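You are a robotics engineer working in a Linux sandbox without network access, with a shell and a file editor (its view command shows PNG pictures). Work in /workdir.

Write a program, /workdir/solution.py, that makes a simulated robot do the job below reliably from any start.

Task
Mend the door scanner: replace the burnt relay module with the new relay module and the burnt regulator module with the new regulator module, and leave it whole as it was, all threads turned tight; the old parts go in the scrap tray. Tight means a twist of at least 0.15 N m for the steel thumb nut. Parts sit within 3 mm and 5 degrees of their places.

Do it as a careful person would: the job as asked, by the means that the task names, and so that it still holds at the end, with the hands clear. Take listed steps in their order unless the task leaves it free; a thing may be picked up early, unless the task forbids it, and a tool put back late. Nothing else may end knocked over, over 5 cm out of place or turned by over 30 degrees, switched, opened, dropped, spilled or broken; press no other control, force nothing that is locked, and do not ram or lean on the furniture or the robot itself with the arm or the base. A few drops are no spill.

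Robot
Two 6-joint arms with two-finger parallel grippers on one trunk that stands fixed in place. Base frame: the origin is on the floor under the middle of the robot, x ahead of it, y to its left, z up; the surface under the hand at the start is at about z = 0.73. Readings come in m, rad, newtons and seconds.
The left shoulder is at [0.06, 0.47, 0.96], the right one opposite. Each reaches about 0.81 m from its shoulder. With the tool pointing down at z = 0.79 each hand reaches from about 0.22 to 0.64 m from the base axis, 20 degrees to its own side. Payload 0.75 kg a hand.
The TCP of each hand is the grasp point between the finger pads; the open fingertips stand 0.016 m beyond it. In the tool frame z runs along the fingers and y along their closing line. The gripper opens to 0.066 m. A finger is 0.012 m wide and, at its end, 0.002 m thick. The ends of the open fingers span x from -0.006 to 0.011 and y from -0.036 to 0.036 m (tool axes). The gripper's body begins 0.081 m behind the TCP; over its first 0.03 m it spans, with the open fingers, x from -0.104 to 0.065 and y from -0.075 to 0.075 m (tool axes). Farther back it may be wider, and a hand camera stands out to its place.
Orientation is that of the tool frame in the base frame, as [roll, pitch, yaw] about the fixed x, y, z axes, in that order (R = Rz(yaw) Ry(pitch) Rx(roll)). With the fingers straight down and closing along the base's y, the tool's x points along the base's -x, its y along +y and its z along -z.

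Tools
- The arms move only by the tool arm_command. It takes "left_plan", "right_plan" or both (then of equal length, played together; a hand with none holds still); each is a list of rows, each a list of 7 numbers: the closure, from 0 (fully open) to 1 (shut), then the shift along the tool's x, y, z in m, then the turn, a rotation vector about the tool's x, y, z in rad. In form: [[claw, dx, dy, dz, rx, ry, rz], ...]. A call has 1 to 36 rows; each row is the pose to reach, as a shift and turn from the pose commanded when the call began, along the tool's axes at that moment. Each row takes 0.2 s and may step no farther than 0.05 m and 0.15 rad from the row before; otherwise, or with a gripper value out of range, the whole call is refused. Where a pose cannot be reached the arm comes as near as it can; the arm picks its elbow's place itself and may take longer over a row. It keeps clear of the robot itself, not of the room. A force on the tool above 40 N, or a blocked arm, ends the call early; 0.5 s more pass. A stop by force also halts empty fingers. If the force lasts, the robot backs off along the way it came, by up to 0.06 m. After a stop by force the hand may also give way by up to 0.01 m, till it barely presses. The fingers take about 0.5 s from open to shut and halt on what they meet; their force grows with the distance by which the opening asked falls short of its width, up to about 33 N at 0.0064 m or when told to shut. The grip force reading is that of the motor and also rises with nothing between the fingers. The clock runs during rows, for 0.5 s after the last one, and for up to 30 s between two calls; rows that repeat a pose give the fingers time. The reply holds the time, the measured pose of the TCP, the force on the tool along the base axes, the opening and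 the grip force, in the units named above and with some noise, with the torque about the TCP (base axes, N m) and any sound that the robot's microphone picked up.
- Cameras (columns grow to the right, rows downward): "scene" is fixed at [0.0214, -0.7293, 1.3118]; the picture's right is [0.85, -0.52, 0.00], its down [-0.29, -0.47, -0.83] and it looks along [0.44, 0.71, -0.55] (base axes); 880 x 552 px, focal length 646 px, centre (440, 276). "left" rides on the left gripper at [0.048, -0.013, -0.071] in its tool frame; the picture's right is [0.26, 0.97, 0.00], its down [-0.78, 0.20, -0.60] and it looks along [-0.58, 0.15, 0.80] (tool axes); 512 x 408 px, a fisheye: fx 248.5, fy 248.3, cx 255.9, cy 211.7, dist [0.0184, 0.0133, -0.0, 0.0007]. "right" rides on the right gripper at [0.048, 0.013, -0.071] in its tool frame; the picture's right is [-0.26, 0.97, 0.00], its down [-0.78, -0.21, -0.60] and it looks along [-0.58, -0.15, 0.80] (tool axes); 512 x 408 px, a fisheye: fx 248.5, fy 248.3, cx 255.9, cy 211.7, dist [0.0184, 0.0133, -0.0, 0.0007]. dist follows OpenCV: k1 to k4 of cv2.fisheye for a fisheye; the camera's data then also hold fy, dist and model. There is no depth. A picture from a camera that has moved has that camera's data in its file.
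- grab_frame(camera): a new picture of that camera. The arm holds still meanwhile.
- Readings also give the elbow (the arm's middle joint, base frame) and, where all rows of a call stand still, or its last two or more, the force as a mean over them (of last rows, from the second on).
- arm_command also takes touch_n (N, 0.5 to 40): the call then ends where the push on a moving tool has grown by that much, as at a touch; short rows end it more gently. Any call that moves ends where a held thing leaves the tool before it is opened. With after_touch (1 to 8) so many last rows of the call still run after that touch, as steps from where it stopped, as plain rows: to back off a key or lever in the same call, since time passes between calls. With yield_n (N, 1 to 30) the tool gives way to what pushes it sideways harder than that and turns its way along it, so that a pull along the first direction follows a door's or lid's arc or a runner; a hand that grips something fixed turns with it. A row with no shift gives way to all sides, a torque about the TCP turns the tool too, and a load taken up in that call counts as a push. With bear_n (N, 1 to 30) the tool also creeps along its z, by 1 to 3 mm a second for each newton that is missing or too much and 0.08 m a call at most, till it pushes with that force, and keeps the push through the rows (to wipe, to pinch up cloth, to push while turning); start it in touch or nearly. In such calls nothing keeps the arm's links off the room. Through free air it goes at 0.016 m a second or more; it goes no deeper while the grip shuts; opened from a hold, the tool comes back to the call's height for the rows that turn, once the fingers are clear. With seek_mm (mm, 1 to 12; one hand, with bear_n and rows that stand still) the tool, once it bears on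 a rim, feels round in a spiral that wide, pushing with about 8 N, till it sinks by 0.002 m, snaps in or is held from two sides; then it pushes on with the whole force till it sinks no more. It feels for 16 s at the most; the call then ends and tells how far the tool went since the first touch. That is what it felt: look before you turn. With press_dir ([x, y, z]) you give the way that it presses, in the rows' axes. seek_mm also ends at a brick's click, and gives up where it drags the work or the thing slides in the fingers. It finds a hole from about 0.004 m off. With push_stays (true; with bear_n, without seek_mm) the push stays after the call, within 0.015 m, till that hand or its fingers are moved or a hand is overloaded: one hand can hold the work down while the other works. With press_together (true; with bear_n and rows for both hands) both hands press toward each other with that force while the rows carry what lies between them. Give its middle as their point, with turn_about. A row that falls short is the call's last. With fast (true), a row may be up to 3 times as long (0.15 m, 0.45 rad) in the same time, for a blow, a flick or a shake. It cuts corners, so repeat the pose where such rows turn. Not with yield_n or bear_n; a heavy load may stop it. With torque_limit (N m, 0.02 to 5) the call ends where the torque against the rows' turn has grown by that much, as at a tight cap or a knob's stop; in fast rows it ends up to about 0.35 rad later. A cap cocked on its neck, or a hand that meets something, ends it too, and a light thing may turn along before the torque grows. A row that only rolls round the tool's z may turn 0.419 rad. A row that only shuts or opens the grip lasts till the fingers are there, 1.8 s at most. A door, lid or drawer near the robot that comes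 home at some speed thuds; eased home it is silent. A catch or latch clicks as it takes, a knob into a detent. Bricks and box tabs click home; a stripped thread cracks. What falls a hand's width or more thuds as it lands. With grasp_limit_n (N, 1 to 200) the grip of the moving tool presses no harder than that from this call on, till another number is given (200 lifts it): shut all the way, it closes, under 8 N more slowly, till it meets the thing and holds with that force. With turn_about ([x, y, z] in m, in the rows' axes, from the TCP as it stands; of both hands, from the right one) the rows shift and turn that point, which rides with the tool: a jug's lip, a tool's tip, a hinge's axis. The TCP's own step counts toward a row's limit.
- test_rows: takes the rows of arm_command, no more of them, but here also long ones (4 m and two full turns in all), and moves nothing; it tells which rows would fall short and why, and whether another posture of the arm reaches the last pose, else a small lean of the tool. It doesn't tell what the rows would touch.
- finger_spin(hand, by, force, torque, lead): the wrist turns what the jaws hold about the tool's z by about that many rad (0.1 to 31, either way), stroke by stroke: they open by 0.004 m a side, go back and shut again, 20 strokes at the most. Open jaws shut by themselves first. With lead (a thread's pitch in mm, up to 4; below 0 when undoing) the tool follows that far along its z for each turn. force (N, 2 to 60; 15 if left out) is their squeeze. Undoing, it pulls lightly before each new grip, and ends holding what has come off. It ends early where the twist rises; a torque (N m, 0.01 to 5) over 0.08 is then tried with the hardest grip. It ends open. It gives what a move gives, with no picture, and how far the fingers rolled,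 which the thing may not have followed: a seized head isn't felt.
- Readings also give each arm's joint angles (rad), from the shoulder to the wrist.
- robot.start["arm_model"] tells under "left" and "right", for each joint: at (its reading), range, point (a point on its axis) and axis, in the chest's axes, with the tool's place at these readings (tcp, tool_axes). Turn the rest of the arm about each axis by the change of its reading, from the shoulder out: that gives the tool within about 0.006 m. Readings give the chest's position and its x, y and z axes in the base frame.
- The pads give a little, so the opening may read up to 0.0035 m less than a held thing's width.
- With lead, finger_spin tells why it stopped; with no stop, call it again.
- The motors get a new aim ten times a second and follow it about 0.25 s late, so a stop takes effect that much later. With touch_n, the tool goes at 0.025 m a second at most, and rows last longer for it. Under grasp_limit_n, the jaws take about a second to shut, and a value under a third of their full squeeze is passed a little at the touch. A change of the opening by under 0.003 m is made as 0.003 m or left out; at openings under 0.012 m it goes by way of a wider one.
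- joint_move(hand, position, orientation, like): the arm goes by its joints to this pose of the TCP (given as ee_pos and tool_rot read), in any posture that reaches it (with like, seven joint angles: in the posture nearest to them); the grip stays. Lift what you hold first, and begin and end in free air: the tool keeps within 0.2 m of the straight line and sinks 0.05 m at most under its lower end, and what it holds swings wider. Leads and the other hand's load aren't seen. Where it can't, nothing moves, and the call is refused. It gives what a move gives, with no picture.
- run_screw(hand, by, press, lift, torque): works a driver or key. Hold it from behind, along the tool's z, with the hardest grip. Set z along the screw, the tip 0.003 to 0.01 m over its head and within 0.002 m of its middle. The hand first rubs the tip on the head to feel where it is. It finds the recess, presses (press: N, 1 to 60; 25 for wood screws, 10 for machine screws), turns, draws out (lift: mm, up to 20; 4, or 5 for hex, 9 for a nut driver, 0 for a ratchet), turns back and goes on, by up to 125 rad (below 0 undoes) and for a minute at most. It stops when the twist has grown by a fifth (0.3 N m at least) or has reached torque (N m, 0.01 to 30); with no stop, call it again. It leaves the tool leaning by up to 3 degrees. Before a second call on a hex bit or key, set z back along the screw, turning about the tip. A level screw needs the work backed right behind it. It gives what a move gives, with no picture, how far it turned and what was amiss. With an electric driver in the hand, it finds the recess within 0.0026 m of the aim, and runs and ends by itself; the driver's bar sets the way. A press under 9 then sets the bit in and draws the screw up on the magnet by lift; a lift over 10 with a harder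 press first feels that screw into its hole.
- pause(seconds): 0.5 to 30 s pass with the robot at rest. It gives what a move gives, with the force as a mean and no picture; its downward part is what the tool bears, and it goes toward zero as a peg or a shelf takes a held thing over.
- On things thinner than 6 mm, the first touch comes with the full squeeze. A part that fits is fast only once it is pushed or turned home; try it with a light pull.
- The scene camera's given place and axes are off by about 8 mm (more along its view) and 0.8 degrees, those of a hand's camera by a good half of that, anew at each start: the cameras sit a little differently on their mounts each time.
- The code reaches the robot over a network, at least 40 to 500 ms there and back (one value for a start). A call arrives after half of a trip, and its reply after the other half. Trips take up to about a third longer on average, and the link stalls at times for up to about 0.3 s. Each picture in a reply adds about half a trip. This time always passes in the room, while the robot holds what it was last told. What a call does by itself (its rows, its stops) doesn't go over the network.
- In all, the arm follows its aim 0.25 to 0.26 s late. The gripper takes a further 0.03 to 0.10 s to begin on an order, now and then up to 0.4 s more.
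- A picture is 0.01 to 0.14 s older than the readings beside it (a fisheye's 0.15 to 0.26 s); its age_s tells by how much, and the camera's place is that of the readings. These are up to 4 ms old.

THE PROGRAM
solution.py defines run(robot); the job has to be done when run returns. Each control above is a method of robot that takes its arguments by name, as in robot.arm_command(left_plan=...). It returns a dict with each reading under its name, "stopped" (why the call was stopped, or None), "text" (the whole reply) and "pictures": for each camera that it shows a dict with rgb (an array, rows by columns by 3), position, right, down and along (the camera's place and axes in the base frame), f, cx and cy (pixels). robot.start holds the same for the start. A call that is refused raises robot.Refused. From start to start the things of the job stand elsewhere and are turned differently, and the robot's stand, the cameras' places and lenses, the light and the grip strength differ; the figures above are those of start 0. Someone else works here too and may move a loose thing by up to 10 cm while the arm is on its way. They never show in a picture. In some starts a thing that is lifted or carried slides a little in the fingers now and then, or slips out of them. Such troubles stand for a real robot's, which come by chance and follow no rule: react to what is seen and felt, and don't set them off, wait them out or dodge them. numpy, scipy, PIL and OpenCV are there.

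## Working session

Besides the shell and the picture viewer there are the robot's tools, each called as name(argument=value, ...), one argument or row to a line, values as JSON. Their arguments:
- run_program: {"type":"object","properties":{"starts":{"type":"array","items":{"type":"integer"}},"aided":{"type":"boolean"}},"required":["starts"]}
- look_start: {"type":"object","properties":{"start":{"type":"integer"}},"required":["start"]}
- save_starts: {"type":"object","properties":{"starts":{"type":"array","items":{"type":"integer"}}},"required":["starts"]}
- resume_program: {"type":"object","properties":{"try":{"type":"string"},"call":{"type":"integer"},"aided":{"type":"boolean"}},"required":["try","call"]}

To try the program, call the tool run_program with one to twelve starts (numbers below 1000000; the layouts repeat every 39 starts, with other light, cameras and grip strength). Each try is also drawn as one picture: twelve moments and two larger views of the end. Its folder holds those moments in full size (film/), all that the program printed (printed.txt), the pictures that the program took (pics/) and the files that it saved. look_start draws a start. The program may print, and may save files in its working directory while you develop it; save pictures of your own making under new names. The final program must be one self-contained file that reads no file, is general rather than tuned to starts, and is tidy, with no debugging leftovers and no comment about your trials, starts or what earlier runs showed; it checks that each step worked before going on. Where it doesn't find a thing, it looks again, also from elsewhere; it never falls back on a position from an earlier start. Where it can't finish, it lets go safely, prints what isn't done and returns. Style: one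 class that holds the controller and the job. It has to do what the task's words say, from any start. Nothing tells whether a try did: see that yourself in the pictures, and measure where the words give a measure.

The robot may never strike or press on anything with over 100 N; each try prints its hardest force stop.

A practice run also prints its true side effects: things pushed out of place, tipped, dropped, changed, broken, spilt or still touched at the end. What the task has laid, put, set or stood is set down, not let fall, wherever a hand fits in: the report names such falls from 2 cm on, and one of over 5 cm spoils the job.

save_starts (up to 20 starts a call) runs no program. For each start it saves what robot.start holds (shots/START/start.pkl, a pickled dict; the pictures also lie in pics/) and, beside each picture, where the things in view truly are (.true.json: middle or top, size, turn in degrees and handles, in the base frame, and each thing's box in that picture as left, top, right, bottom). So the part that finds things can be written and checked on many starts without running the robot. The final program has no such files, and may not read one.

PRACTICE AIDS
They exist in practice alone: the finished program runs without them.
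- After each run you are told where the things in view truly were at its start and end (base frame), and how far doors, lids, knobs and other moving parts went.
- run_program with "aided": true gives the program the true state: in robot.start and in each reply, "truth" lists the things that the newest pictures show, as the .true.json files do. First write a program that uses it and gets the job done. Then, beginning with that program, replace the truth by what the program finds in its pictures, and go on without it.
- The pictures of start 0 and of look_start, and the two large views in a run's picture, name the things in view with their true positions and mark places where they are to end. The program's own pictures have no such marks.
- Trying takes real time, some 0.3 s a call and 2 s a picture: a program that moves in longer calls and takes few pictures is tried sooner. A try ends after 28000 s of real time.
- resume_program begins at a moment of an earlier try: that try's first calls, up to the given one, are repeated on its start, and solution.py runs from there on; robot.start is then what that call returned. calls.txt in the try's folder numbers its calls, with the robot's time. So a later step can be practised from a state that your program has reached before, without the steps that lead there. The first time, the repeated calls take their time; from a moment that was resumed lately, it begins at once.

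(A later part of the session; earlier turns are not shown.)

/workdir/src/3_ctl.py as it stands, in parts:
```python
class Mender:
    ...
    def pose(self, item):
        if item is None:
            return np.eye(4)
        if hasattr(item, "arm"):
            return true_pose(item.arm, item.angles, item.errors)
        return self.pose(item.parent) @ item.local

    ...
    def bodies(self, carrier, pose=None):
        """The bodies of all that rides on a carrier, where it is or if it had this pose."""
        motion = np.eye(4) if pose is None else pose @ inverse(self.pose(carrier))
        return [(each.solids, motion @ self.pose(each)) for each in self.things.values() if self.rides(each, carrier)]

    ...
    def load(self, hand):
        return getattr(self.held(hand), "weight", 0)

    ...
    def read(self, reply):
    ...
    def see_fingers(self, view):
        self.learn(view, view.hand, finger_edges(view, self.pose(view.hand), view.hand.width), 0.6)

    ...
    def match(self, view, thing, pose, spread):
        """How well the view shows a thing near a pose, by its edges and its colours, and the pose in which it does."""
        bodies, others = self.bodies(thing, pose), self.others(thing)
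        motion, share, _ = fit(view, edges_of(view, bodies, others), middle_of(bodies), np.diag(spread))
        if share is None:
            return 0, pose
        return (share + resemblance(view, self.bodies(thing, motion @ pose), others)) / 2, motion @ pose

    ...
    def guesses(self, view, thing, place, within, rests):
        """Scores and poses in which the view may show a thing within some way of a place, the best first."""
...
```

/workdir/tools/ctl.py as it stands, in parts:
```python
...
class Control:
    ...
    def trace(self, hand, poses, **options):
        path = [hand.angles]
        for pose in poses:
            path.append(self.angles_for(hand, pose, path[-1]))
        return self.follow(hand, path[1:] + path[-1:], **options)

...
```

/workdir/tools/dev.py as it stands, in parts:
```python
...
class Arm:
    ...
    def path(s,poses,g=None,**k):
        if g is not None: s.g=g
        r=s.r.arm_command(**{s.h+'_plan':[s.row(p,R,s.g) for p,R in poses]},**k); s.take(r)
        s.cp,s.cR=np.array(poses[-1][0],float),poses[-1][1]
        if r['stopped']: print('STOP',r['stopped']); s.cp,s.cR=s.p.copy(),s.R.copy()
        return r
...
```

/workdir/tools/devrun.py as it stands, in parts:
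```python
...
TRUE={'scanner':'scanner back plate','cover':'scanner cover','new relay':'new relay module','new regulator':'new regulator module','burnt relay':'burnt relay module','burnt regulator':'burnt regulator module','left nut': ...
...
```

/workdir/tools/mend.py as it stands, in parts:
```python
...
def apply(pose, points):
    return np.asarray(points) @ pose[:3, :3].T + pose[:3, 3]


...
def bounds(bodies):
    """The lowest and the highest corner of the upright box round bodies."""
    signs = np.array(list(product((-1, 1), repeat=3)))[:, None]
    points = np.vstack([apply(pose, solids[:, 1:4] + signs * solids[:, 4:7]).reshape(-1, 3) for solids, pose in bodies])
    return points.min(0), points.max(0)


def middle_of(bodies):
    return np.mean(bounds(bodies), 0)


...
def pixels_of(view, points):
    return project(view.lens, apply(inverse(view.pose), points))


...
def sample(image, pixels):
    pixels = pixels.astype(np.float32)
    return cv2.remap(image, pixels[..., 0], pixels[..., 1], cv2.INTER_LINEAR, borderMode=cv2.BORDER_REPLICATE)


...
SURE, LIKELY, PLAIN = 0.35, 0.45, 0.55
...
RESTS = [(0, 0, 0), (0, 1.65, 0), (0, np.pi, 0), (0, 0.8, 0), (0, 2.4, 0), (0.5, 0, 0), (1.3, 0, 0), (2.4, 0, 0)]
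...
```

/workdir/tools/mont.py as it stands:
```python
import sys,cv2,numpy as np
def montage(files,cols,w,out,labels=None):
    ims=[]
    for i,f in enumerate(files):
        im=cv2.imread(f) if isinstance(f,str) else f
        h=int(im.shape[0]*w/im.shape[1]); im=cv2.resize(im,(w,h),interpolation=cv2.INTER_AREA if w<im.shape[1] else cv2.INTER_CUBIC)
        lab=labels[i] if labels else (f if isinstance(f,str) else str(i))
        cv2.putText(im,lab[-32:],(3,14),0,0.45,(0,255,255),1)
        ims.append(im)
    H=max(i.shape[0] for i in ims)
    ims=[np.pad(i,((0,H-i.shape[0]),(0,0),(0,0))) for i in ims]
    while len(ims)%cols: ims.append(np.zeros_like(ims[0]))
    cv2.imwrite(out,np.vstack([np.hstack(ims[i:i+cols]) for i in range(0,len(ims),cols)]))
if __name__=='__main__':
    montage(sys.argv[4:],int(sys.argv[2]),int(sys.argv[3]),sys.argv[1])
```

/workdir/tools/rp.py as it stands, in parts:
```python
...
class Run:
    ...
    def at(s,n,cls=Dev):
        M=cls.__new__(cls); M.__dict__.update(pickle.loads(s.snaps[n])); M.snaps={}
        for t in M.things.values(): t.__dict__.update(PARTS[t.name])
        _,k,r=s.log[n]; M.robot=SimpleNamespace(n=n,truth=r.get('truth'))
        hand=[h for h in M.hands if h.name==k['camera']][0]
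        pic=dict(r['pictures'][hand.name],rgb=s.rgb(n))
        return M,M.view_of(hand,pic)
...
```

View /workdir/view/m1.png

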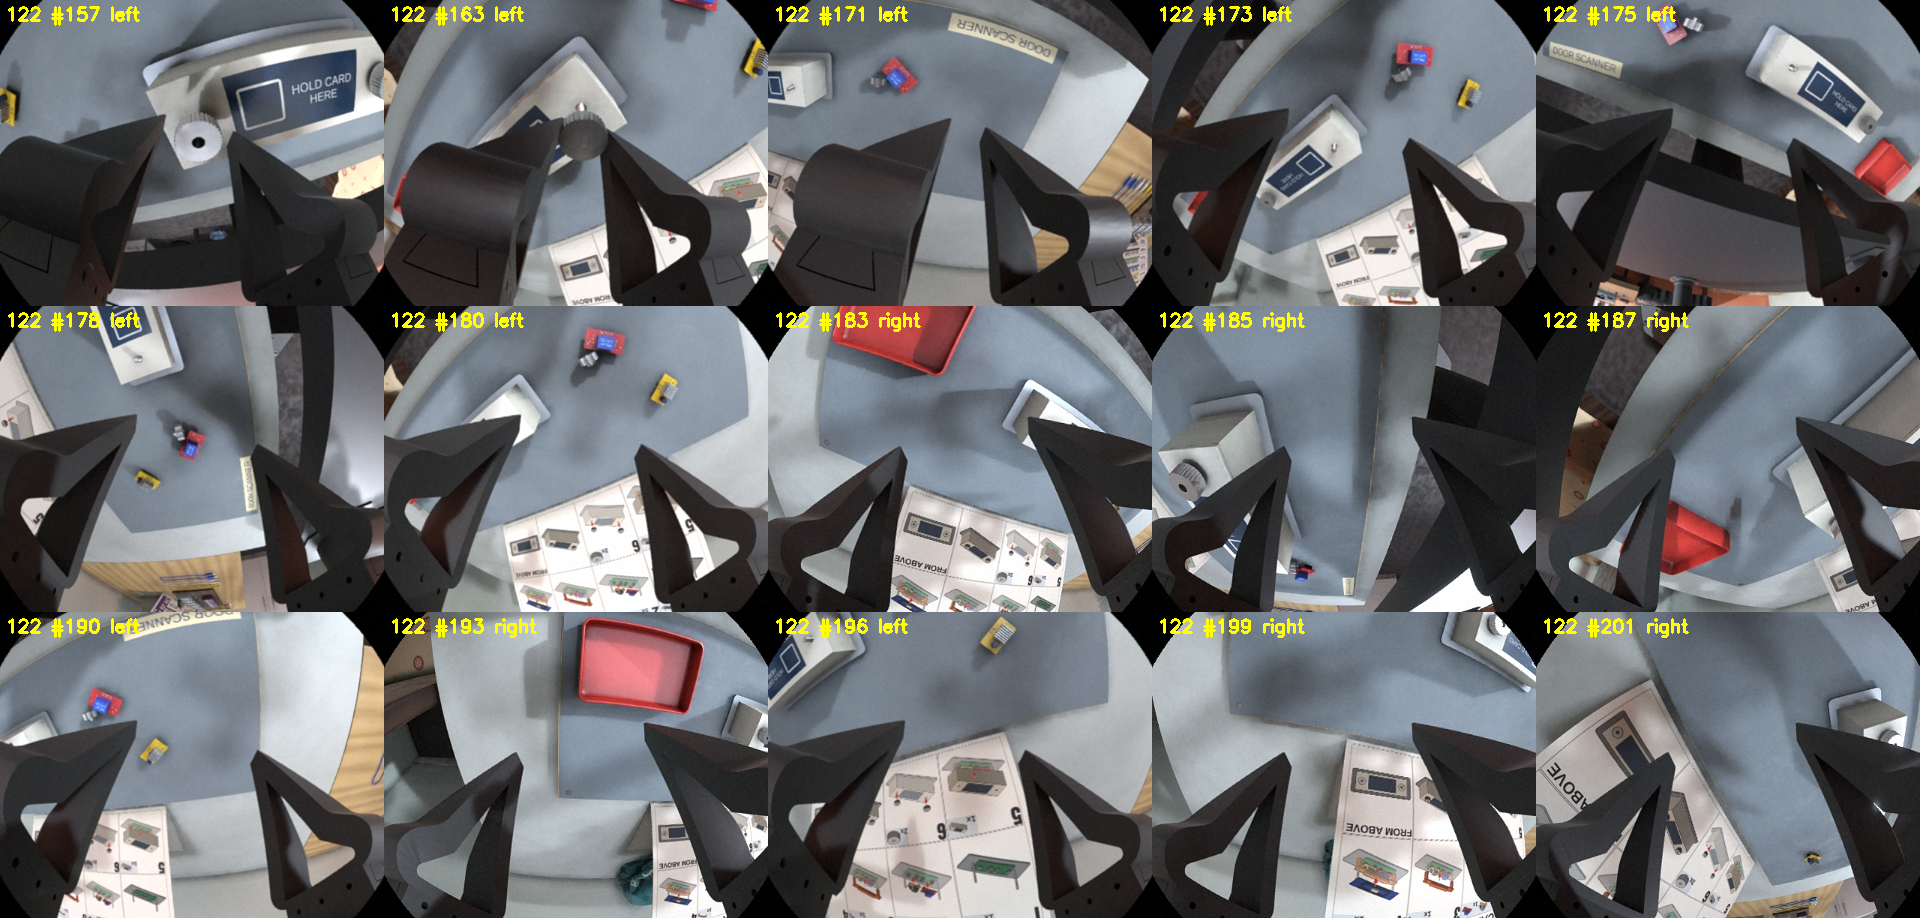

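```bash
cd /workdir && ls -lt tools | head -30; cat tools/rp.py; du -sh runs; df -h /workdir | tail -1; ls runs | wc -l
```

```text
total 11496
drwxr-xr-x 2 agent agent     4096 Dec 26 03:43 __pycache__
-rw-r--r-- 1 agent agent    86960 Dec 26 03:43 mend.py
-rw-r--r-- 1 agent agent      984 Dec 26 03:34 near.py
-rw-r--r-- 1 agent agent    10274 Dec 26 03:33 devrun.py
-rw-r--r-- 1 agent agent     1334 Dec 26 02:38 unused.py
-rw-r--r-- 1 agent agent     1811 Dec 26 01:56 persolid.py
-rw-r--r-- 1 agent agent      980 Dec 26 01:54 twists.py
-rw-r--r-- 1 agent agent      614 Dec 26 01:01 tscan.py
-rw-r--r-- 1 agent agent      509 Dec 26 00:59 plandbg.py
-rw-r--r-- 1 agent agent      702 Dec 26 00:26 carry.py
-rw-r--r-- 1 agent agent      765 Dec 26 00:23 torq.py
-rw-r--r-- 1 agent agent      908 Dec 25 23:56 ana_insp.py
-rw-r--r-- 1 agent agent     2831 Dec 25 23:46 reinsp.py
-rw-r--r-- 1 agent agent      739 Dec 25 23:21 plantest.py
-rw-r--r-- 1 agent agent     1133 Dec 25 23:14 bench.py
-rw-r--r-- 1 agent agent     1918 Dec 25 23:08 col.py
-rw-r--r-- 1 agent agent      868 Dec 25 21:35 insp.py
-rw-r--r-- 1 agent agent     1139 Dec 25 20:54 plan28.py
-rw-r--r-- 1 agent agent      232 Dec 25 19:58 ed.py
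-rw-r--r-- 1 agent agent     1181 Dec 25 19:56 exp2.py
-rw-r--r-- 1 agent agent      933 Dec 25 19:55 tq.py
-rw-r--r-- 1 agent agent     1910 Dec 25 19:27 evalshare.py
-rw-r--r-- 1 agent agent 11409291 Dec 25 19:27 set2.pkl
-rw-r--r-- 1 agent agent     1317 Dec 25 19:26 mkset2.py
-rw-r--r-- 1 agent agent     2711 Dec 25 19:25 rp.py
-rw-r--r-- 1 agent agent    13936 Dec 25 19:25 set1.pkl
-rw-r--r-- 1 agent agent      981 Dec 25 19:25 mkset.py
-rw-r--r-- 1 agent agent      783 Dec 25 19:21 t4.py
-rw-r--r-- 1 agent agent     1715 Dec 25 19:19 exp1.py
"""offline replay of a picture of a run"""
import sys,glob,pickle,os,re
sys.path.insert(0,'/workdir/tools')
import numpy as np, cv2
from devrun import *
import mend
from mont import montage
class Run:
    def __init__(s,name):
        s.dir=(glob.glob(f"/workdir/runs/{name}") or glob.glob(f"/workdir/runs/{name}*"))[0]
        s.log=pickle.load(open(s.dir+'/log.pkl','rb')); s.snaps=pickle.load(open(s.dir+'/snaps.pkl','rb'))
        fs=sorted([f for f in glob.glob(s.dir+'/pics/*.png') if 'scene' not in f],key=lambda f:int(os.path.basename(f).split('_')[0]))
        ns=[n for n in sorted(s.log) if s.log[n][0]=='grab_frame' and s.log[n][1]['camera']!='scene']
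        s.files=dict(zip(ns,fs[len(fs)-len(ns):]))
    def rgb(s,n): return cv2.imread(s.files[n])[:,:,::-1].copy()
    def at(s,n,cls=Dev):
        M=cls.__new__(cls); M.__dict__.update(pickle.loads(s.snaps[n])); M.snaps={}
        for t in M.things.values(): t.__dict__.update(PARTS[t.name])
        _,k,r=s.log[n]; M.robot=SimpleNamespace(n=n,truth=r.get('truth'))
        hand=[h for h in M.hands if h.name==k['camera']][0]
        pic=dict(r['pictures'][hand.name],rgb=s.rgb(n))
        return M,M.view_of(hand,pic)
def draw(view,bodies,others=[],S=3,crop=True,im=None,pad=20):
    if im is None: im=cv2.resize(view.rgb[:,:,::-1].astype(np.uint8),None,fx=S,fy=S,interpolation=cv2.INTER_CUBIC)
    e=edges_seen(view,bodies,others,0.012)
    if len(e.points)==0: return im
    px=pixels_of(view,e.points); off,cl=measure(view,e,px,2)
    for p,o,c in zip(px,off,cl):
        cv2.circle(im,tuple(np.round(((p+0.5)*S-0.5)*16).astype(int)),16,(0,255,0) if (c>0.4 and abs(o)<1) else (0,0,255),-1,cv2.LINE_AA,4)
    if crop:
        a=np.maximum(px.min(0)-pad,0)*S; b=(px.max(0)+pad)*S
        im=im[int(a[1]):int(b[1]),int(a[0]):int(b[0])]
    return im
def fitbox(im,w,h):
    s=min(w/im.shape[1],h/im.shape[0]); im=cv2.resize(im,None,fx=s,fy=s,interpolation=cv2.INTER_AREA if s<1 else cv2.INTER_CUBIC)
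    o=np.zeros((h,w,3),np.uint8); o[:im.shape[0],:im.shape[1]]=im[:h,:w]; return o
def sheet(ims,cols,w,h,labels=None,out='/workdir/view/m1.png'): montage([fitbox(i,w,h) for i in ims],cols,w,out,labels)
if __name__=='__main__':
    # rp.py run cols n n n:thing ...
    R=Run(sys.argv[1]); cols=int(sys.argv[2]); ims=[]
    for a in sys.argv[3:]:
        n,*t=a.split(':'); n=int(n); n=min(R.files,key=lambda m:abs(m-n))
        if t:
            M,v=R.at(n); th=[x for k,x in M.things.items() if t[0] in k][0]
            if len(t)>1: M.loosen(th,0.001*FLAT); M.see(v,th)
            ims.append(draw(v,M.bodies(th),M.others(th)))
        else: ims.append(R.rgb(n)[:,:,::-1])
    w=min(768,1536//cols); sheet(ims,cols,w,int(w*0.8),sys.argv[3:])
11G	runs
/dev/vda        252G   13G   69G  16% /
178
```

```bash
cd /workdir && cat > tools/mkfind.py <<'EOF'
"""collect far views in which a lost part was looked for and is truly in view"""
from rp import *
cases=[]
for d in sorted(glob.glob('/workdir/runs/0[3-9]*/snaps.pkl')):
    name=d.split('/')[-2]
    if int(name[:3])<34 or not os.path.exists(f'/workdir/runs/{name}/trace.txt'): continue
    L=open(f'/workdir/runs/{name}/trace.txt').read().split('\n')
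    try: R=Run(name)
    except Exception as e: print(name,e); continue
    seen={}
    for i,l in enumerate(L):
        m=re.match(r'#(\d+) (\s*)guesses ([a-z ]+) [\d.]+s',l)
        if not m or m[3] in('scanner','scrap tray'): continue
        n=int(m[1])
        prev=[x for x in L[max(0,i-4):i] if 'look_over' in x]
        if not prev or ' 0.17 ' not in prev[-1] or n not in R.snaps or n not in R.files: continue
        ts=[t for t in (R.log[n][2].get('truth') or []) if TRUE[m[3]] in t['name'] and 'centre' in t]
        if not ts: continue
        try: M,v=R.at(n)
        except Exception as e: print(name,n,e); continue
        th=M.things[m[3]]
        if m[3].endswith('nut'):
            o=M.things['right nut' if m[3]=='left nut' else 'left nut']
            ts=[t for t in ts if np.linalg.norm(np.array(t['centre'])-middle_of(M.bodies(o)))>0.015]
            if not ts: continue
        t=ts[0]; c=np.array(t['centre']); px=pixels_of(v,c[None])
        if np.abs(c-v.pose[:3,3])[:2].max()>0.2 or sample(v.clear,px[None])[0,0]==0: continue
        key=(m[3],tuple(np.round(c/0.01)))
        seen[key]=seen.get(key,0)+1
        if seen[key]>5 or (m[3].startswith('new') and t['tilt']<5 and c[2]<0.755): continue
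        cases.append((name,n,m[3],c,t['tilt']))
pickle.dump(cases,open('/workdir/tools/findset.pkl','wb'))
import collections; print(len(cases),collections.Counter((c[2],c[4]>15) for c in cases))
EOF
cd tools && time ../py mkfind.py
```

```text
223 Counter({('cover', True): 43, ('cover', False): 38, ('clamp', False): 31, ('left nut', True): 18, ('burnt relay', False): 16, ('coil board', False): 14, ('coil board', True): 14, ('left nut', False): 12, ('right nut', False): 11, ('new relay', True): 10, ('new regulator', True): 6, ('burnt relay', True): 6, ('burnt regulator', False): 2, ('burnt regulator', True): 1, ('right nut', True): 1})
real	0m29.841s
user	0m24.888s
sys	0m1.945s
```

```bash
cd /workdir/tools && cat > evalfind.py <<'EOF'
from rp import *
import multiprocessing as mp, functools, time
cv2.setNumThreads(1)
@functools.lru_cache(2)
def getrun(n): return Run(n)
def one(case):
    name,n,tn,c,tilt=case
    M,v=getrun(name).at(n,Mender); M.see_fingers(v); th=M.things[tn]
    t=time.process_time(); g=M.guesses(v,th,v.pose[:3,3],0.2,RESTS[:3]); t=time.process_time()-t
    mid=np.mean(bounds([(th.solids,np.eye(4))]),0); size=np.linalg.norm(bounds([(th.solids,np.eye(4))])[1][:2])
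    d=[np.linalg.norm((apply(p,mid)-c)[:2]) for _,p in g]; tol=max(0.017,0.35*size)
    hit=max([s for (s,_),x in zip(g,d) if x<tol],default=0); miss=max([s for (s,_),x in zip(g,d) if x>=tol],default=0)
    return name,n,tn,tilt,hit,miss,t
if __name__=='__main__':
    cases=[c for c in pickle.load(open('findset.pkl','rb')) if any(k in c[2] for k in sys.argv[2].split(','))]
    with mp.Pool(2) as p: res=p.map(one,cases,chunksize=4)
    pickle.dump(res,open(f'/tmp/find_{sys.argv[1]}.pkl','wb'))
    for r in res: print(r[0],r[1],r[2],r[3],f"{r[4]:.2f} {r[5]:.2f} {r[6]:.1f}s",'' if r[4]>max(r[5],LIKELY) else 'MISS')
    print(sum(r[4]>max(r[5],LIKELY) for r in res),len(res))
EOF
export OMP_NUM_THREADS=1 OPENBLAS_NUM_THREADS=1; time ../py evalfind.py base nut,relay,regulator
```

```text
034_start18 32 new relay 107 0.85 0.41 5.3s 
034_start18 84 new relay 51 0.88 0.25 5.3s 
035_start0 205 left nut 90 0.47 0.36 11.2s 
035_start0 251 left nut 0 0.68 0.51 11.8s 
035_start7 912 left nut 0 0.79 0.26 13.1s 
035_start7 941 left nut 0 0.64 0.50 12.7s 
037_start41 700 left nut 0 0.84 0.52 11.1s 
037_start43 827 right nut 0 0.79 0.36 11.8s 
037_start48 675 left nut 0 0.91 0.31 12.2s 
038_start42 502 burnt regulator 100 0.61 0.49 7.9s 
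038_start42 538 burnt regulator 0 0.65 0.14 5.1s 
038_start52 737 left nut 0 0.84 0.14 12.1s 
038_start53 47 new regulator 21 0.84 0.27 7.4s 
038_start53 305 right nut 0 0.83 0.36 12.9s 
038_start53 730 left nut 180 0.79 0.23 12.0s 
038_start53 760 left nut 90 0.62 0.30 12.6s 
038_start54 674 left nut 0 0.75 0.21 11.8s 
038_start54 797 right nut 0 0.83 0.09 11.3s 
038_start55 32 new relay 27 0.73 0.35 5.8s 
038_start56 206 left nut 90 0.00 0.22 12.4s MISS
038_start56 218 left nut 90 0.00 0.25 12.8s MISS
038_start56 294 left nut 90 0.00 0.24 12.0s MISS
038_start56 414 left nut 180 0.82 0.34 12.9s 
038_start56 567 right nut 30 0.71 0.15 13.1s 
038_start57 32 new relay 107 0.86 0.34 5.6s 
038_start57 117 new relay 51 0.87 0.18 5.6s 
038_start57 361 right nut 0 0.67 0.27 13.0s 
038_start57 494 burnt relay 0 0.51 0.14 5.8s 
038_start57 501 burnt relay 0 0.00 0.49 5.9s MISS
038_start57 504 burnt relay 0 0.00 0.32 6.0s MISS
038_start57 511 burnt relay 0 0.56 0.38 5.7s 
038_start57 522 burnt relay 0 0.63 0.36 5.5s 
044_start55 32 new relay 27 0.73 0.33 5.5s 
044_start55 601 new regulator 115 0.68 0.16 10.6s 
044_start55 635 new regulator 115 0.85 0.19 8.9s 
044_start55 664 new regulator 100 0.62 0.24 11.5s 
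044_start56 226 left nut 33 0.18 0.32 13.1s MISS
044_start56 228 left nut 33 0.25 0.31 13.0s MISS
044_start56 231 left nut 33 0.24 0.28 13.1s MISS
044_start56 250 left nut 33 0.66 0.39 13.1s 
044_start56 286 left nut 90 0.60 0.30 13.3s 
044_start56 402 right nut 0 0.79 0.41 12.9s 
044_start57 32 new relay 107 0.85 0.34 5.3s 
044_start57 86 new relay 51 0.86 0.20 5.7s 
044_start57 330 right nut 0 0.74 0.34 14.1s 
044_start57 471 burnt relay 0 0.00 0.13 6.2s MISS
044_start57 473 burnt relay 0 0.00 0.37 6.3s MISS
044_start57 476 burnt relay 0 0.00 0.33 6.5s MISS
044_start57 483 burnt relay 0 0.56 0.31 6.3s 
044_start57 519 burnt relay 0 0.47 0.14 6.1s 
044_start57 525 burnt relay 0 0.67 0.35 6.3s 
044_start57 533 burnt relay 0 0.49 0.31 6.3s 
044_start57 543 burnt relay 0 0.64 0.15 6.2s 
044_start58 1117 right nut 0 0.80 0.31 14.1s 
046_start63 647 left nut 0 0.82 0.11 12.0s 
046_start64 162 left nut 0 0.57 0.30 11.7s 
046_start64 692 left nut 90 0.67 0.39 13.8s 
048_start80 832 right nut 0 0.80 0.25 12.3s 
049_start92 48 new regulator 21 0.63 0.37 8.2s 
051_start108 775 right nut 0 0.82 0.17 11.6s 
055_start108 506 new regulator 100 0.55 0.43 10.8s 
061_start116 487 new relay 117 0.50 0.16 6.2s 
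061_start116 520 new relay 51 0.92 0.21 5.2s 
061_start117 518 burnt regulator 0 0.73 0.39 7.7s 
061_start117 753 left nut 0 0.69 0.22 12.6s 
061_start118 427 burnt relay 0 0.52 0.18 5.5s 
061_start118 835 right nut 0 0.61 0.00 11.3s 
061_start119 209 left nut 0 0.74 0.59 11.8s 
061_start119 330 right nut 0 0.78 0.33 12.1s 
061_start119 460 burnt relay 0 0.71 0.33 5.9s 
061_start120 458 burnt relay 103 0.74 0.39 6.0s 
061_start120 533 burnt relay 51 0.22 0.20 5.3s MISS
061_start120 535 burnt relay 51 0.28 0.35 5.9s MISS
061_start120 538 burnt relay 51 0.19 0.31 5.9s MISS
061_start120 544 burnt relay 51 0.64 0.40 5.8s 
061_start120 554 burnt relay 51 0.18 0.08 5.6s MISS
061_start121 803 left nut 0 0.83 0.47 12.8s 
061_start122 173 left nut 90 0.00 0.25 11.7s MISS
061_start122 175 left nut 90 0.00 0.28 12.5s MISS
061_start122 178 left nut 90 0.00 0.35 13.3s MISS
061_start122 180 left nut 90 0.00 0.36 12.1s MISS
061_start122 190 left nut 90 0.00 0.43 11.9s MISS
061_start123 518 burnt relay 9 0.59 0.33 6.1s 
63 83
real	6m45.060s
user	13m15.392s
sys	0m0.901s
```

```bash
cd /workdir && ls && wc -l src/*.py && cat build.sh dev.sh && cat src/1_geo.py
```

```text
backup
build.sh
dev.sh
pics
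py
runs
shots
solution.py
src
start0
tools
view
  433 src/1_geo.py
  247 src/2_arm.py
  372 src/3_ctl.py
  643 src/4_job.py
 1695 total
#!/bin/sh
cd /workdir; cat src/1_geo.py src/2_arm.py src/3_ctl.py src/4_job.py > tools/mend.py
if [ "$1" = final ]; then cp tools/mend.py solution.py; fi
#!/bin/sh
# usage: dev.sh "args for make_run"
cd /workdir; ./build.sh
cat > solution.py <<X
import sys; sys.path.insert(0,'/workdir/tools')
from devrun import *
run=make_run($1)
X
"""Mend the door scanner: swap its two burnt modules for the new ones and close it up again.

The arms are soft and their readings are off, so all fine work goes by the hand cameras: models of the parts are
fitted to the edges in each picture, and one Kalman filter keeps the parts' poses together with the arms' errors.
A hand's pose is that of the point midway between its fingertips.
"""
from contextlib import suppress
from functools import cache
from itertools import combinations, islice, product
from operator import itemgetter
from types import SimpleNamespace

import cv2
import numpy as np
from scipy.linalg import block_diag
from scipy.spatial.transform import Rotation

MM = 0.001
UP = np.array([0.0, 0.0, 1.0])
DOWN = np.diag([-1.0, 1.0, -1.0])
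BOARD_TOP = 0.741
BOARD_COLOUR = (110, 125, 140)
first_of = itemgetter(0)


# Poses

def turn(vector):
    return Rotation.from_rotvec(vector).as_matrix()


def turn_of(matrix):
    return Rotation.from_matrix(matrix[:3, :3]).as_rotvec()


def yaw_of(pose):
    return np.arctan2(pose[1, 0] - pose[0, 1], pose[0, 0] + pose[1, 1])


def frame(place=(0, 0, 0), axes=np.eye(3)):
    pose = np.eye(4)
    pose[:3, :3], pose[:3, 3] = axes, place
    return pose


def standing(place, yaw=0.0, height=BOARD_TOP):
    return frame((place[0], place[1], height), turn(yaw * UP))


def inverse(pose):
    return frame(-pose[:3, :3].T @ pose[:3, 3], pose[:3, :3].T)


def apply(pose, points):
    return np.asarray(points) @ pose[:3, :3].T + pose[:3, 3]


def unit(vectors):
    return vectors / (np.linalg.norm(vectors, axis=-1, keepdims=True) + 1e-12)


def nudge(step, pivot):
    """The motion that turns by step[3:] about the pivot and shifts by step[:3]."""
    axes = turn(step[3:])
    return frame(pivot + step[:3] - axes @ pivot, axes)


def moved(pose, shift, twist=(0, 0, 0)):
    return nudge(np.r_[shift, twist], pose[:3, 3]) @ pose


def raised(pose, height):
    return moved(pose, height * UP)


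def backed(pose, distance):
    return pose @ frame(-distance * UP)


def tilt_of(pose):
    return np.arccos(np.clip(pose[2, 2], -1, 1))


def difference(goal, pose):
    """The shift and turn, in the outer frame's axes, that lead from a pose to a goal."""
    return np.r_[goal[:3, 3] - pose[:3, 3], turn_of(goal[:3, :3] @ pose[:3, :3].T)]


def spiral(count, gap):
    """Level shifts that begin with none and spread evenly outward."""
    numbers = np.arange(count)
    return gap * np.sqrt(numbers)[:, None] * np.c_[np.cos(2.4 * numbers), np.sin(2.4 * numbers), 0 * numbers]


def carried(lever):
    """What turns a nudge about one point into the same nudge about a point this far from it."""
    return np.block([[np.eye(3), np.cross(np.eye(3), lever).T], [np.zeros((3, 3)), np.eye(3)]])


# Shapes. A solid is a row: round or not, middle, half sizes, colour, and the weight of its edges in a fit, which is
# negative for bare metal, whose brightness can't be foretold. A body is a pair of solids and their pose.

def block(x, y, across, along, foot, top, colour=(0, 0, 0), weight=1):
    return [0, *(MM * np.array([x, y, (foot + top) / 2, across / 2, along / 2, (top - foot) / 2])), *colour, weight]


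def disc(x, y, diameter, foot, top, colour, weight=1):
    return [1, *block(x, y, diameter, diameter, foot, top, colour, weight)[1:]]


def bounds(bodies):
    """The lowest and the highest corner of the upright box round bodies."""
    signs = np.array(list(product((-1, 1), repeat=3)))[:, None]
    points = np.vstack([apply(pose, solids[:, 1:4] + signs * solids[:, 4:7]).reshape(-1, 3) for solids, pose in bodies])
    return points.min(0), points.max(0)


def middle_of(bodies):
    return np.mean(bounds(bodies), 0)


def gap_between(box, other):
    return np.maximum(other[0] - box[1], box[0] - other[1])[..., :2].max(-1)


def crossings(solids, pose, origins, directions):
    """How far rays go till they enter, and till they leave, the extent of each solid along each of its axes."""
    origin = apply(inverse(pose), origins)[:, None] - solids[:, 1:4]
    way = (directions @ pose[:3, :3] + 1e-12)[:, None]
    middle, half = -origin / way, solids[:, 4:7] / np.abs(way)
    near, far = middle - half, middle + half
    discs = solids[:, 0] == 1
    flat = (way[..., :2] ** 2).sum(-1)
    closest = -(origin[:, discs, :2] * way[..., :2]).sum(-1) / flat
    chord = closest ** 2 - ((origin[:, discs, :2] ** 2).sum(-1) - solids[discs, 4] ** 2) / flat
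    chord = np.where(chord > 0, np.sqrt(np.abs(chord)), -np.inf)
    near[:, discs, :2], far[:, discs, :2] = (closest - chord)[..., None], (closest + chord)[..., None]
    return near, far


def cast(eye, directions, bodies):
    """Depth, colour and face number of what rays meet first among bodies."""
    count = len(directions)
    depth, colour, face = np.full(count, np.inf), np.full((count, 3), BOARD_COLOUR, float), np.full(count, -1)
    for number, (solids, pose) in enumerate(bodies):
        near, far = crossings(solids, pose, eye[None], directions)
        enter = near.max(-1)
        enter[(enter > far.min(-1)) | (enter < 0)] = np.inf
        first, each = enter.argmin(1), np.arange(count)
        side, nearer = near[each, first].argmax(-1), enter[each, first] < depth
        depth[nearer] = enter[each, first][nearer]
        colour[nearer] = (solids[first, 7:10] * np.where(np.abs(pose[2, side]) > 0.7, 1, 0.7)[:, None])[nearer]
        face[nearer] = (1000 * number + 3 * first + side)[nearer]
    return depth, colour, face


def overlap(points, way, bodies, margin=0.0):
    """How far points must go this way to be past all bodies by a margin."""
    most = -np.inf
    for solids, pose in bodies:
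        solids = solids + margin * np.isin(np.arange(11), (4, 5, 6))
        size = np.linalg.norm(np.abs(solids[:, 1:4]) + solids[:, 4:7], axis=1).max()
        passing = np.linalg.norm(np.cross(points - pose[:3, 3], way), axis=1) < size
        near, far = crossings(solids, pose, points[passing], way[None])
        most = far.min(-1)[far.min(-1) > near.max(-1)].max(initial=most)
    return most


def outline(solids, eye, spacing):
    """Points, tangents and solid numbers along the edges of solids, as seen from an eye in their frame."""
    points, tangents, owners = [], [], []
    for number, solid in enumerate(solids):
        middle, half = solid[1:4], solid[4:7]
        step = spacing * np.linalg.norm(middle - eye)
        levels = (1, -1) if half[2] > 0.3 * MM else (1,)
        lines = []
        if solid[0]:
            angle = np.linspace(0, 2 * np.pi, max(10, int(2 * np.pi * half[0] / step)), endpoint=False)
            ring = np.c_[np.cos(angle), np.sin(angle), 0 * angle]
            for level in levels:
                points.append(middle + half * (ring + level * UP))
                tangents.append(np.cross(UP, ring))
            towards = eye - middle
            spread = np.arccos(half[0] / max(half[0], np.hypot(*towards[:2])))
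            for angle in np.arctan2(towards[1], towards[0]) + np.array([-spread, spread]):
                lines.append(([np.cos(angle), np.sin(angle), 0], 2))
        else:
            for a in (-1, 1):
                lines += [([0, a, level], 0) for level in levels] + [([a, 0, level], 1) for level in levels]
                lines += [([a, b, 0], 2) for b in (-1, 1)]
        for corner, axis in lines:
            count = min(int(2 * half[axis] / step + 0.3), 40)
            along = (np.arange(count) + 0.7) / (count + 0.4) * 2 - 1
            points.append(middle + half * (corner + along[:, None] * np.eye(3)[axis]))
            tangents.append(np.tile(np.eye(3)[axis], (count, 1)))
        owners += [number] * (sum(map(len, points)) - len(owners))
    return np.vstack(points), np.vstack(tangents), np.array(owners, int)


def skeleton(bodies):
    """Points along all edges of bodies."""
    return np.vstack([apply(pose, outline(solids, 10 * UP, 0.0008)[0]) for solids, pose in bodies] + [np.zeros((0, 3))])


def struts(corners, count):
    """Points along the lines between all corners of a convex shape."""
    return np.vstack([np.linspace(first, last, count) for first, last in combinations(corners, 2)])


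def lying(solids, tilt):
    """The pose in which solids, tilted by this rotation vector, rest on the origin."""
    points = skeleton([(solids, frame(axes=turn(tilt)))])
    return frame(-np.r_[(points.min(0) + points.max(0))[:2] / 2, points[:, 2].min()], turn(tilt))


# Pictures

def project(lens, points):
    """Pixels of points given in a fisheye's frame."""
    side = np.hypot(points[:, 0], points[:, 1]) + 1e-12
    angle = np.arctan2(side, points[:, 2])
    radius = angle * np.polyval([*lens["dist"][::-1], 1], angle ** 2)
    return points[:, :2] * (radius / side)[:, None] * [lens["f"], lens["fy"]] + [lens["cx"], lens["cy"]]


def rays(lens, pixels):
    """Unit rays in a fisheye's frame through pixels."""
    flat = (pixels - [lens["cx"], lens["cy"]]) / [lens["f"], lens["fy"]]
    angle = radius = np.linalg.norm(flat, axis=1) + 1e-12
    for _ in range(8):
        angle = radius / np.polyval([*lens["dist"][::-1], 1], angle ** 2)
    return np.c_[flat * (np.sin(angle) / radius)[:, None], np.cos(angle)]


def pixels_of(view, points):
    return project(view.lens, apply(inverse(view.pose), points))


def tone(rgb):
    """Log colours, with brightness counting less than hue so that shadows matter little."""
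    logs = np.log(np.asarray(rgb, np.float32) + 12)
    return logs - 0.6 * logs.mean(-1, keepdims=True)


def sample(image, pixels):
    pixels = pixels.astype(np.float32)
    return cv2.remap(image, pixels[..., 0], pixels[..., 1], cv2.INTER_LINEAR, borderMode=cv2.BORDER_REPLICATE)


def contrast(change, expected):
    """The part of a change of tone that is as expected, and the size expected; where none is, any change will do."""
    size, grey = np.linalg.norm(expected, axis=-1), expected.mean(-1, keepdims=True)
    hue = expected - grey
    way = unit(hue + grey * np.minimum(grey ** 2 / ((hue ** 2).mean(-1, keepdims=True) + 1e-9), 1))
    along = np.where(size > 0, (change * way).sum(-1), np.linalg.norm(change, axis=-1))
    return along, np.where(size > 0, np.minimum(size, 0.7), 0.3)


def edges_seen(view, bodies, others, spacing=0.016):
    """The bodies' edge points that the view should show, with the change of tone expected across each."""
    eye, found = view.pose[:3, 3], []
    for number, (solids, pose) in enumerate(bodies):
        point, tangent, owner = outline(solids, apply(inverse(pose), eye), spacing)
        found.append((apply(pose, point), tangent @ pose[:3, :3].T, 1000 * number + 3 * owner, solids[owner, 10]))
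    points, tangents, owners, weights = map(np.concatenate, zip(*found))
    pixels = pixels_of(view, points)
    along = pixels_of(view, points + MM * tangents) - pixels
    normals, reach = unit(along[:, ::-1] * [1, -1]), np.linalg.norm(points - eye, axis=1)
    beside = pixels + np.array([-2.2, -0.15, 0.15, 2.2])[:, None, None] * normals
    depth, colour, face = cast(eye, rays(view.lens, beside.reshape(-1, 2)) @ view.pose[:3, :3].T, bodies + others)
    depth, colour, face = depth.reshape(4, -1), colour.reshape(4, -1, 3), face.reshape(4, -1)
    own = ((face >= owners) & (face < owners + 3) & (np.abs(depth - reach) < 2 * MM))[1:3].any(0)
    change = (tone(colour[2]) - tone(colour[1])) * (weights > 0)[:, None]
    alone = np.abs(colour[[0, 3]] - colour[[1, 2]]).max((0, 2)) < 1
    size = np.where(weights < 0, 1, np.linalg.norm(change, axis=1))
    weights = np.abs(weights) * np.where(alone, 1, 0.3) * np.minimum(size / 0.4, 1) ** 2
    keep = own & (face[1] != face[2]) & (size > 0.05)
    keep &= (sample(view.clear, pixels[None])[0] > 0) & (np.linalg.norm(along, axis=1) * reach > 0.06)
    return SimpleNamespace(points=points[keep], normals=normals[keep], change=change[keep], owners=owners[keep],
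                           weights=weights[keep])


def edges_of(view, bodies, others):
    """The edges of bodies that move as one among others, as a function of their motion."""
    return lambda motion: edges_seen(view, [(solids, motion @ pose) for solids, pose in bodies], others)


def slopes(view, points, pivot):
    """Pixels of points, and how they shift with each part of a nudge."""
    pixels = pixels_of(view, points)
    shifted = [pixels_of(view, apply(nudge(step, pivot), points)) for step in 1e-5 * np.eye(6)]
    return pixels, (np.stack(shifted, -1) - pixels[..., None]) / 1e-5


def measure(view, edges, pixels, span):
    """How far along its normal each edge lies from its pixel, and how clearly it shows."""
    steps = np.arange(-span - 2, span + 2.1, 0.5)
    each = np.arange(len(pixels))
    line = pixels[:, None] + steps[:, None] * edges.normals[:, None]
    aside = edges.normals[:, None, ::-1] * [1, -1]
    profile = sum(sample(view.rgb, line + k * aside) for k in (-1, 0, 1)) / 3
    change = tone(profile[:, 4:]) - tone(profile[:, :-4])
    response, size = contrast(change, edges.change[:, None])
    match = response / (np.linalg.norm(change, axis=2) + 1e-6)
    peak = (response[:, 1:-1] >= response[:, :-2]) & (response[:, 1:-1] >= response[:, 2:])
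    clarity = (np.clip(response / (0.03 + 0.35 * size), 0, 1) * np.clip(2 * match - 0.5, 0, 1))[:, 1:-1] * peak
    best = (clarity * np.exp(-0.5 * (steps[3:-3] / span) ** 2)).argmax(1)
    local = profile[each[:, None], np.clip(best[:, None] + 3 + np.arange(-5, 6), 0, len(steps) - 1)]
    rise = np.einsum("nsc,nc->ns", np.diff(local, axis=1), unit(local[:, 8] - local[:, 2]))
    rise = np.clip(rise - 0.3 * rise.max(1, keepdims=True), 0, None) ** 2
    offset = steps[best + 3] + (rise * (np.arange(-4.5, 5) / 2)).sum(1) / (rise.sum(1) + 1e-9)
    return offset, clarity[each, best]


def search(view, edges, pivot, root):
    """The nudge, among those that the spread allows, that lays the edges best on the picture."""
    rng = np.random.default_rng(0)
    pixels, slope = slopes(view, edges.points, pivot)
    width = np.sqrt(((slope @ root) ** 2).sum((1, 2)).mean())
    best, scale = np.zeros((1, 6)), 1.0
    while width * scale > 1.2:
        blur = np.clip(width * scale / 5, 1, 3)
        tries = best[rng.integers(len(best), size=1000)] + scale * rng.normal(size=(1000, 6))
        tries[:len(best)] = best
        few = rng.permutation(len(pixels))[:200]
        smooth = cv2.GaussianBlur(view.tones, (0, 0), blur)
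        spots = pixels[few] + np.tensordot(tries @ root.T, slope[few], (1, 2))
        across = (0.7 + blur) * edges.normals[few]
        response, size = contrast(sample(smooth, spots + across) - sample(smooth, spots - across), edges.change[few])
        score = np.clip(response / (0.03 + 0.5 * size), -0.2, 1) @ edges.weights[few] / edges.weights[few].sum()
        best = tries[np.argsort(0.004 * (tries ** 2).sum(1) - score)[:15]]
        scale *= 0.55
    return root @ best[0]


def share_of(edges, found):
    """The share of edges found, in which the few short ones that fix a long thing's place count as much as the rest."""
    moments = [(edges.normals.T * weights) @ edges.normals + 0.03 * weights.sum() * np.eye(2)
               for weights in (edges.weights * found, edges.weights)]
    return np.sqrt(np.linalg.det(moments[0]) / np.linalg.det(moments[1]))


def fit(view, model, pivot, root, motion=None):
    """Move a model till its edges lie on the view's picture, beginning with the given motion or with a search.

    root is a square root of the covariance of the nudge about the pivot. Returns the motion, the share of the edges
    found in place (None if they are out of sight), and the covariance that is left.
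    """
    unseen = np.eye(4), None, root @ root.T
    if motion is None:
        edges = model(np.eye(4))
        if len(edges.points) < 12:
            return unseen
        motion = nudge(search(view, edges, pivot, root), pivot)
    for spans in ((4, 3, 3), (2.5, 2, 2)):
        edges, start = model(motion), inverse(motion)
        if len(edges.points) < 12:
            return unseen
        for span in spans:
            pixels, slope = slopes(view, apply(motion @ start, edges.points), apply(motion, pivot))
            offsets, found = measure(view, edges, pixels, span)
            rows = np.einsum("ni,nij->nj", edges.normals, slope) @ root
            gone = np.linalg.solve(root, np.r_[apply(motion, pivot) - pivot, turn_of(motion)])
            step = np.zeros(6)
            for _ in range(5):
                weighted = rows.T * edges.weights * found / (1 + ((offsets - rows @ step) / (0.35 * span)) ** 2) ** 2
                normal = weighted @ rows + np.eye(6)
                step = np.linalg.solve(normal, weighted @ offsets - gone)
            motion = nudge(root @ step, apply(motion, pivot)) @ motion
    return motion, share_of(edges, found * (np.abs(offsets - rows @ step) < 1)), root @ np.linalg.inv(normal) @ root.T


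def resemblance(view, bodies, others):
    """The correlation between the picture's colours and those expected of bodies, in what the others don't explain."""
    corners = pixels_of(view, np.array(list(product(*zip(*bounds(bodies))))))
    pixels = np.array(list(product(*np.linspace(corners.min(0), corners.max(0), 30).T)))
    pixels = pixels[sample(view.clear, pixels[None])[0] > 0]
    if len(pixels) < 200:
        return 0
    directions = rays(view.lens, pixels) @ view.pose[:3, :3].T
    tones = [tone(cast(view.pose[:3, 3], directions, each)[1]) for each in (others, bodies + others)]
    tones.append(sample(view.tones, pixels[None])[0])
    without, expected, seen = (unit((each - each.mean(0)).ravel()) for each in tones)
    return unit(expected - (expected @ without) * without) @ unit(seen - (seen @ without) * without)


def grain(tones):
    """How clearly and in which direction tones change, whichever side is the brighter."""
    rows, columns = np.gradient(tones, axis=(0, 1))
    doubled = ((rows + 1j * columns) ** 2).sum(2)
    return np.dstack([doubled.real, doubled.imag]) / (np.abs(doubled)[..., None] + 0.001)


def correlate(image, pattern):
    return sum(cv2.filter2D(image[..., k], -1, pattern[..., k]) for k in range(image.shape[2]))


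def look_alikes(view, bodies, area, level, count):
    """Scores and poses of the spots in an area, this far over the board, that look most like the bodies from above."""
    cell, eye = np.linalg.norm(bounds(bodies)[1][:2]) / 12, 50 * UP
    across = cell * np.arange(-16, 17)
    directions = unit(np.array(list(product(across, across, [0]))) - eye)
    depth, _, face = cast(eye, directions, bodies)
    height = BOARD_TOP + level + eye[2] - np.median(depth[face >= 0])
    xs, ys = (np.arange(first - 8 * cell, last + 8 * cell, cell) for first, last in zip(*area))
    grid = np.stack(np.meshgrid(xs, ys, [height], indexing="ij"), -1)[:, :, 0]
    pixels = pixels_of(view, grid.reshape(-1, 3)).reshape(len(xs), len(ys), 2)
    clear = sample(view.clear, pixels) > 0
    if not clear.any():
        return []
    blur = 0.3 * view.lens["f"] * cell / (view.pose[2, 3] - height)
    tones = sample(cv2.GaussianBlur(view.tones, (0, 0), blur), pixels)
    lines = grain(tones) * clear[..., None]
    tones = (tones - np.median(tones[clear], axis=0)) * clear[..., None]
    yaws, scores = np.arange(24) * np.pi / 12, []
    for yaw in yaws:
        _, colour, face = cast(eye, directions @ turn(yaw * UP), bodies)
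        support = cv2.dilate((face >= 0).reshape(33, 33).astype(np.float32), np.ones((7, 7)))
        support /= support.sum()
        pattern = cv2.GaussianBlur(tone(colour).reshape(33, 33, 3), (0, 0), 0.6)
        drawing = grain(pattern)
        pattern -= np.tensordot(support, pattern)
        own = np.tensordot(support, pattern ** 2).sum()
        seen = cv2.filter2D((tones ** 2).sum(2), -1, support) - (cv2.filter2D(tones, -1, support) ** 2).sum(2)
        scores.append(correlate(tones, support[..., None] * pattern) / np.sqrt(own * (seen + 0.2 * own))
                      + correlate(lines, drawing) / np.linalg.norm(drawing, axis=2).sum())
    best, found = np.max(scores, 0) * clear, []
    while len(found) < count and best.max() > 0.3:
        spot = np.unravel_index(best.argmax(), best.shape)
        yaw = yaws[np.argmax([score[spot] for score in scores])]
        found.append((best[spot], standing(grid[spot], yaw, BOARD_TOP + level)))
        best[np.linalg.norm(grid - grid[spot], axis=2) < 8 * cell] = 0
    return found
```

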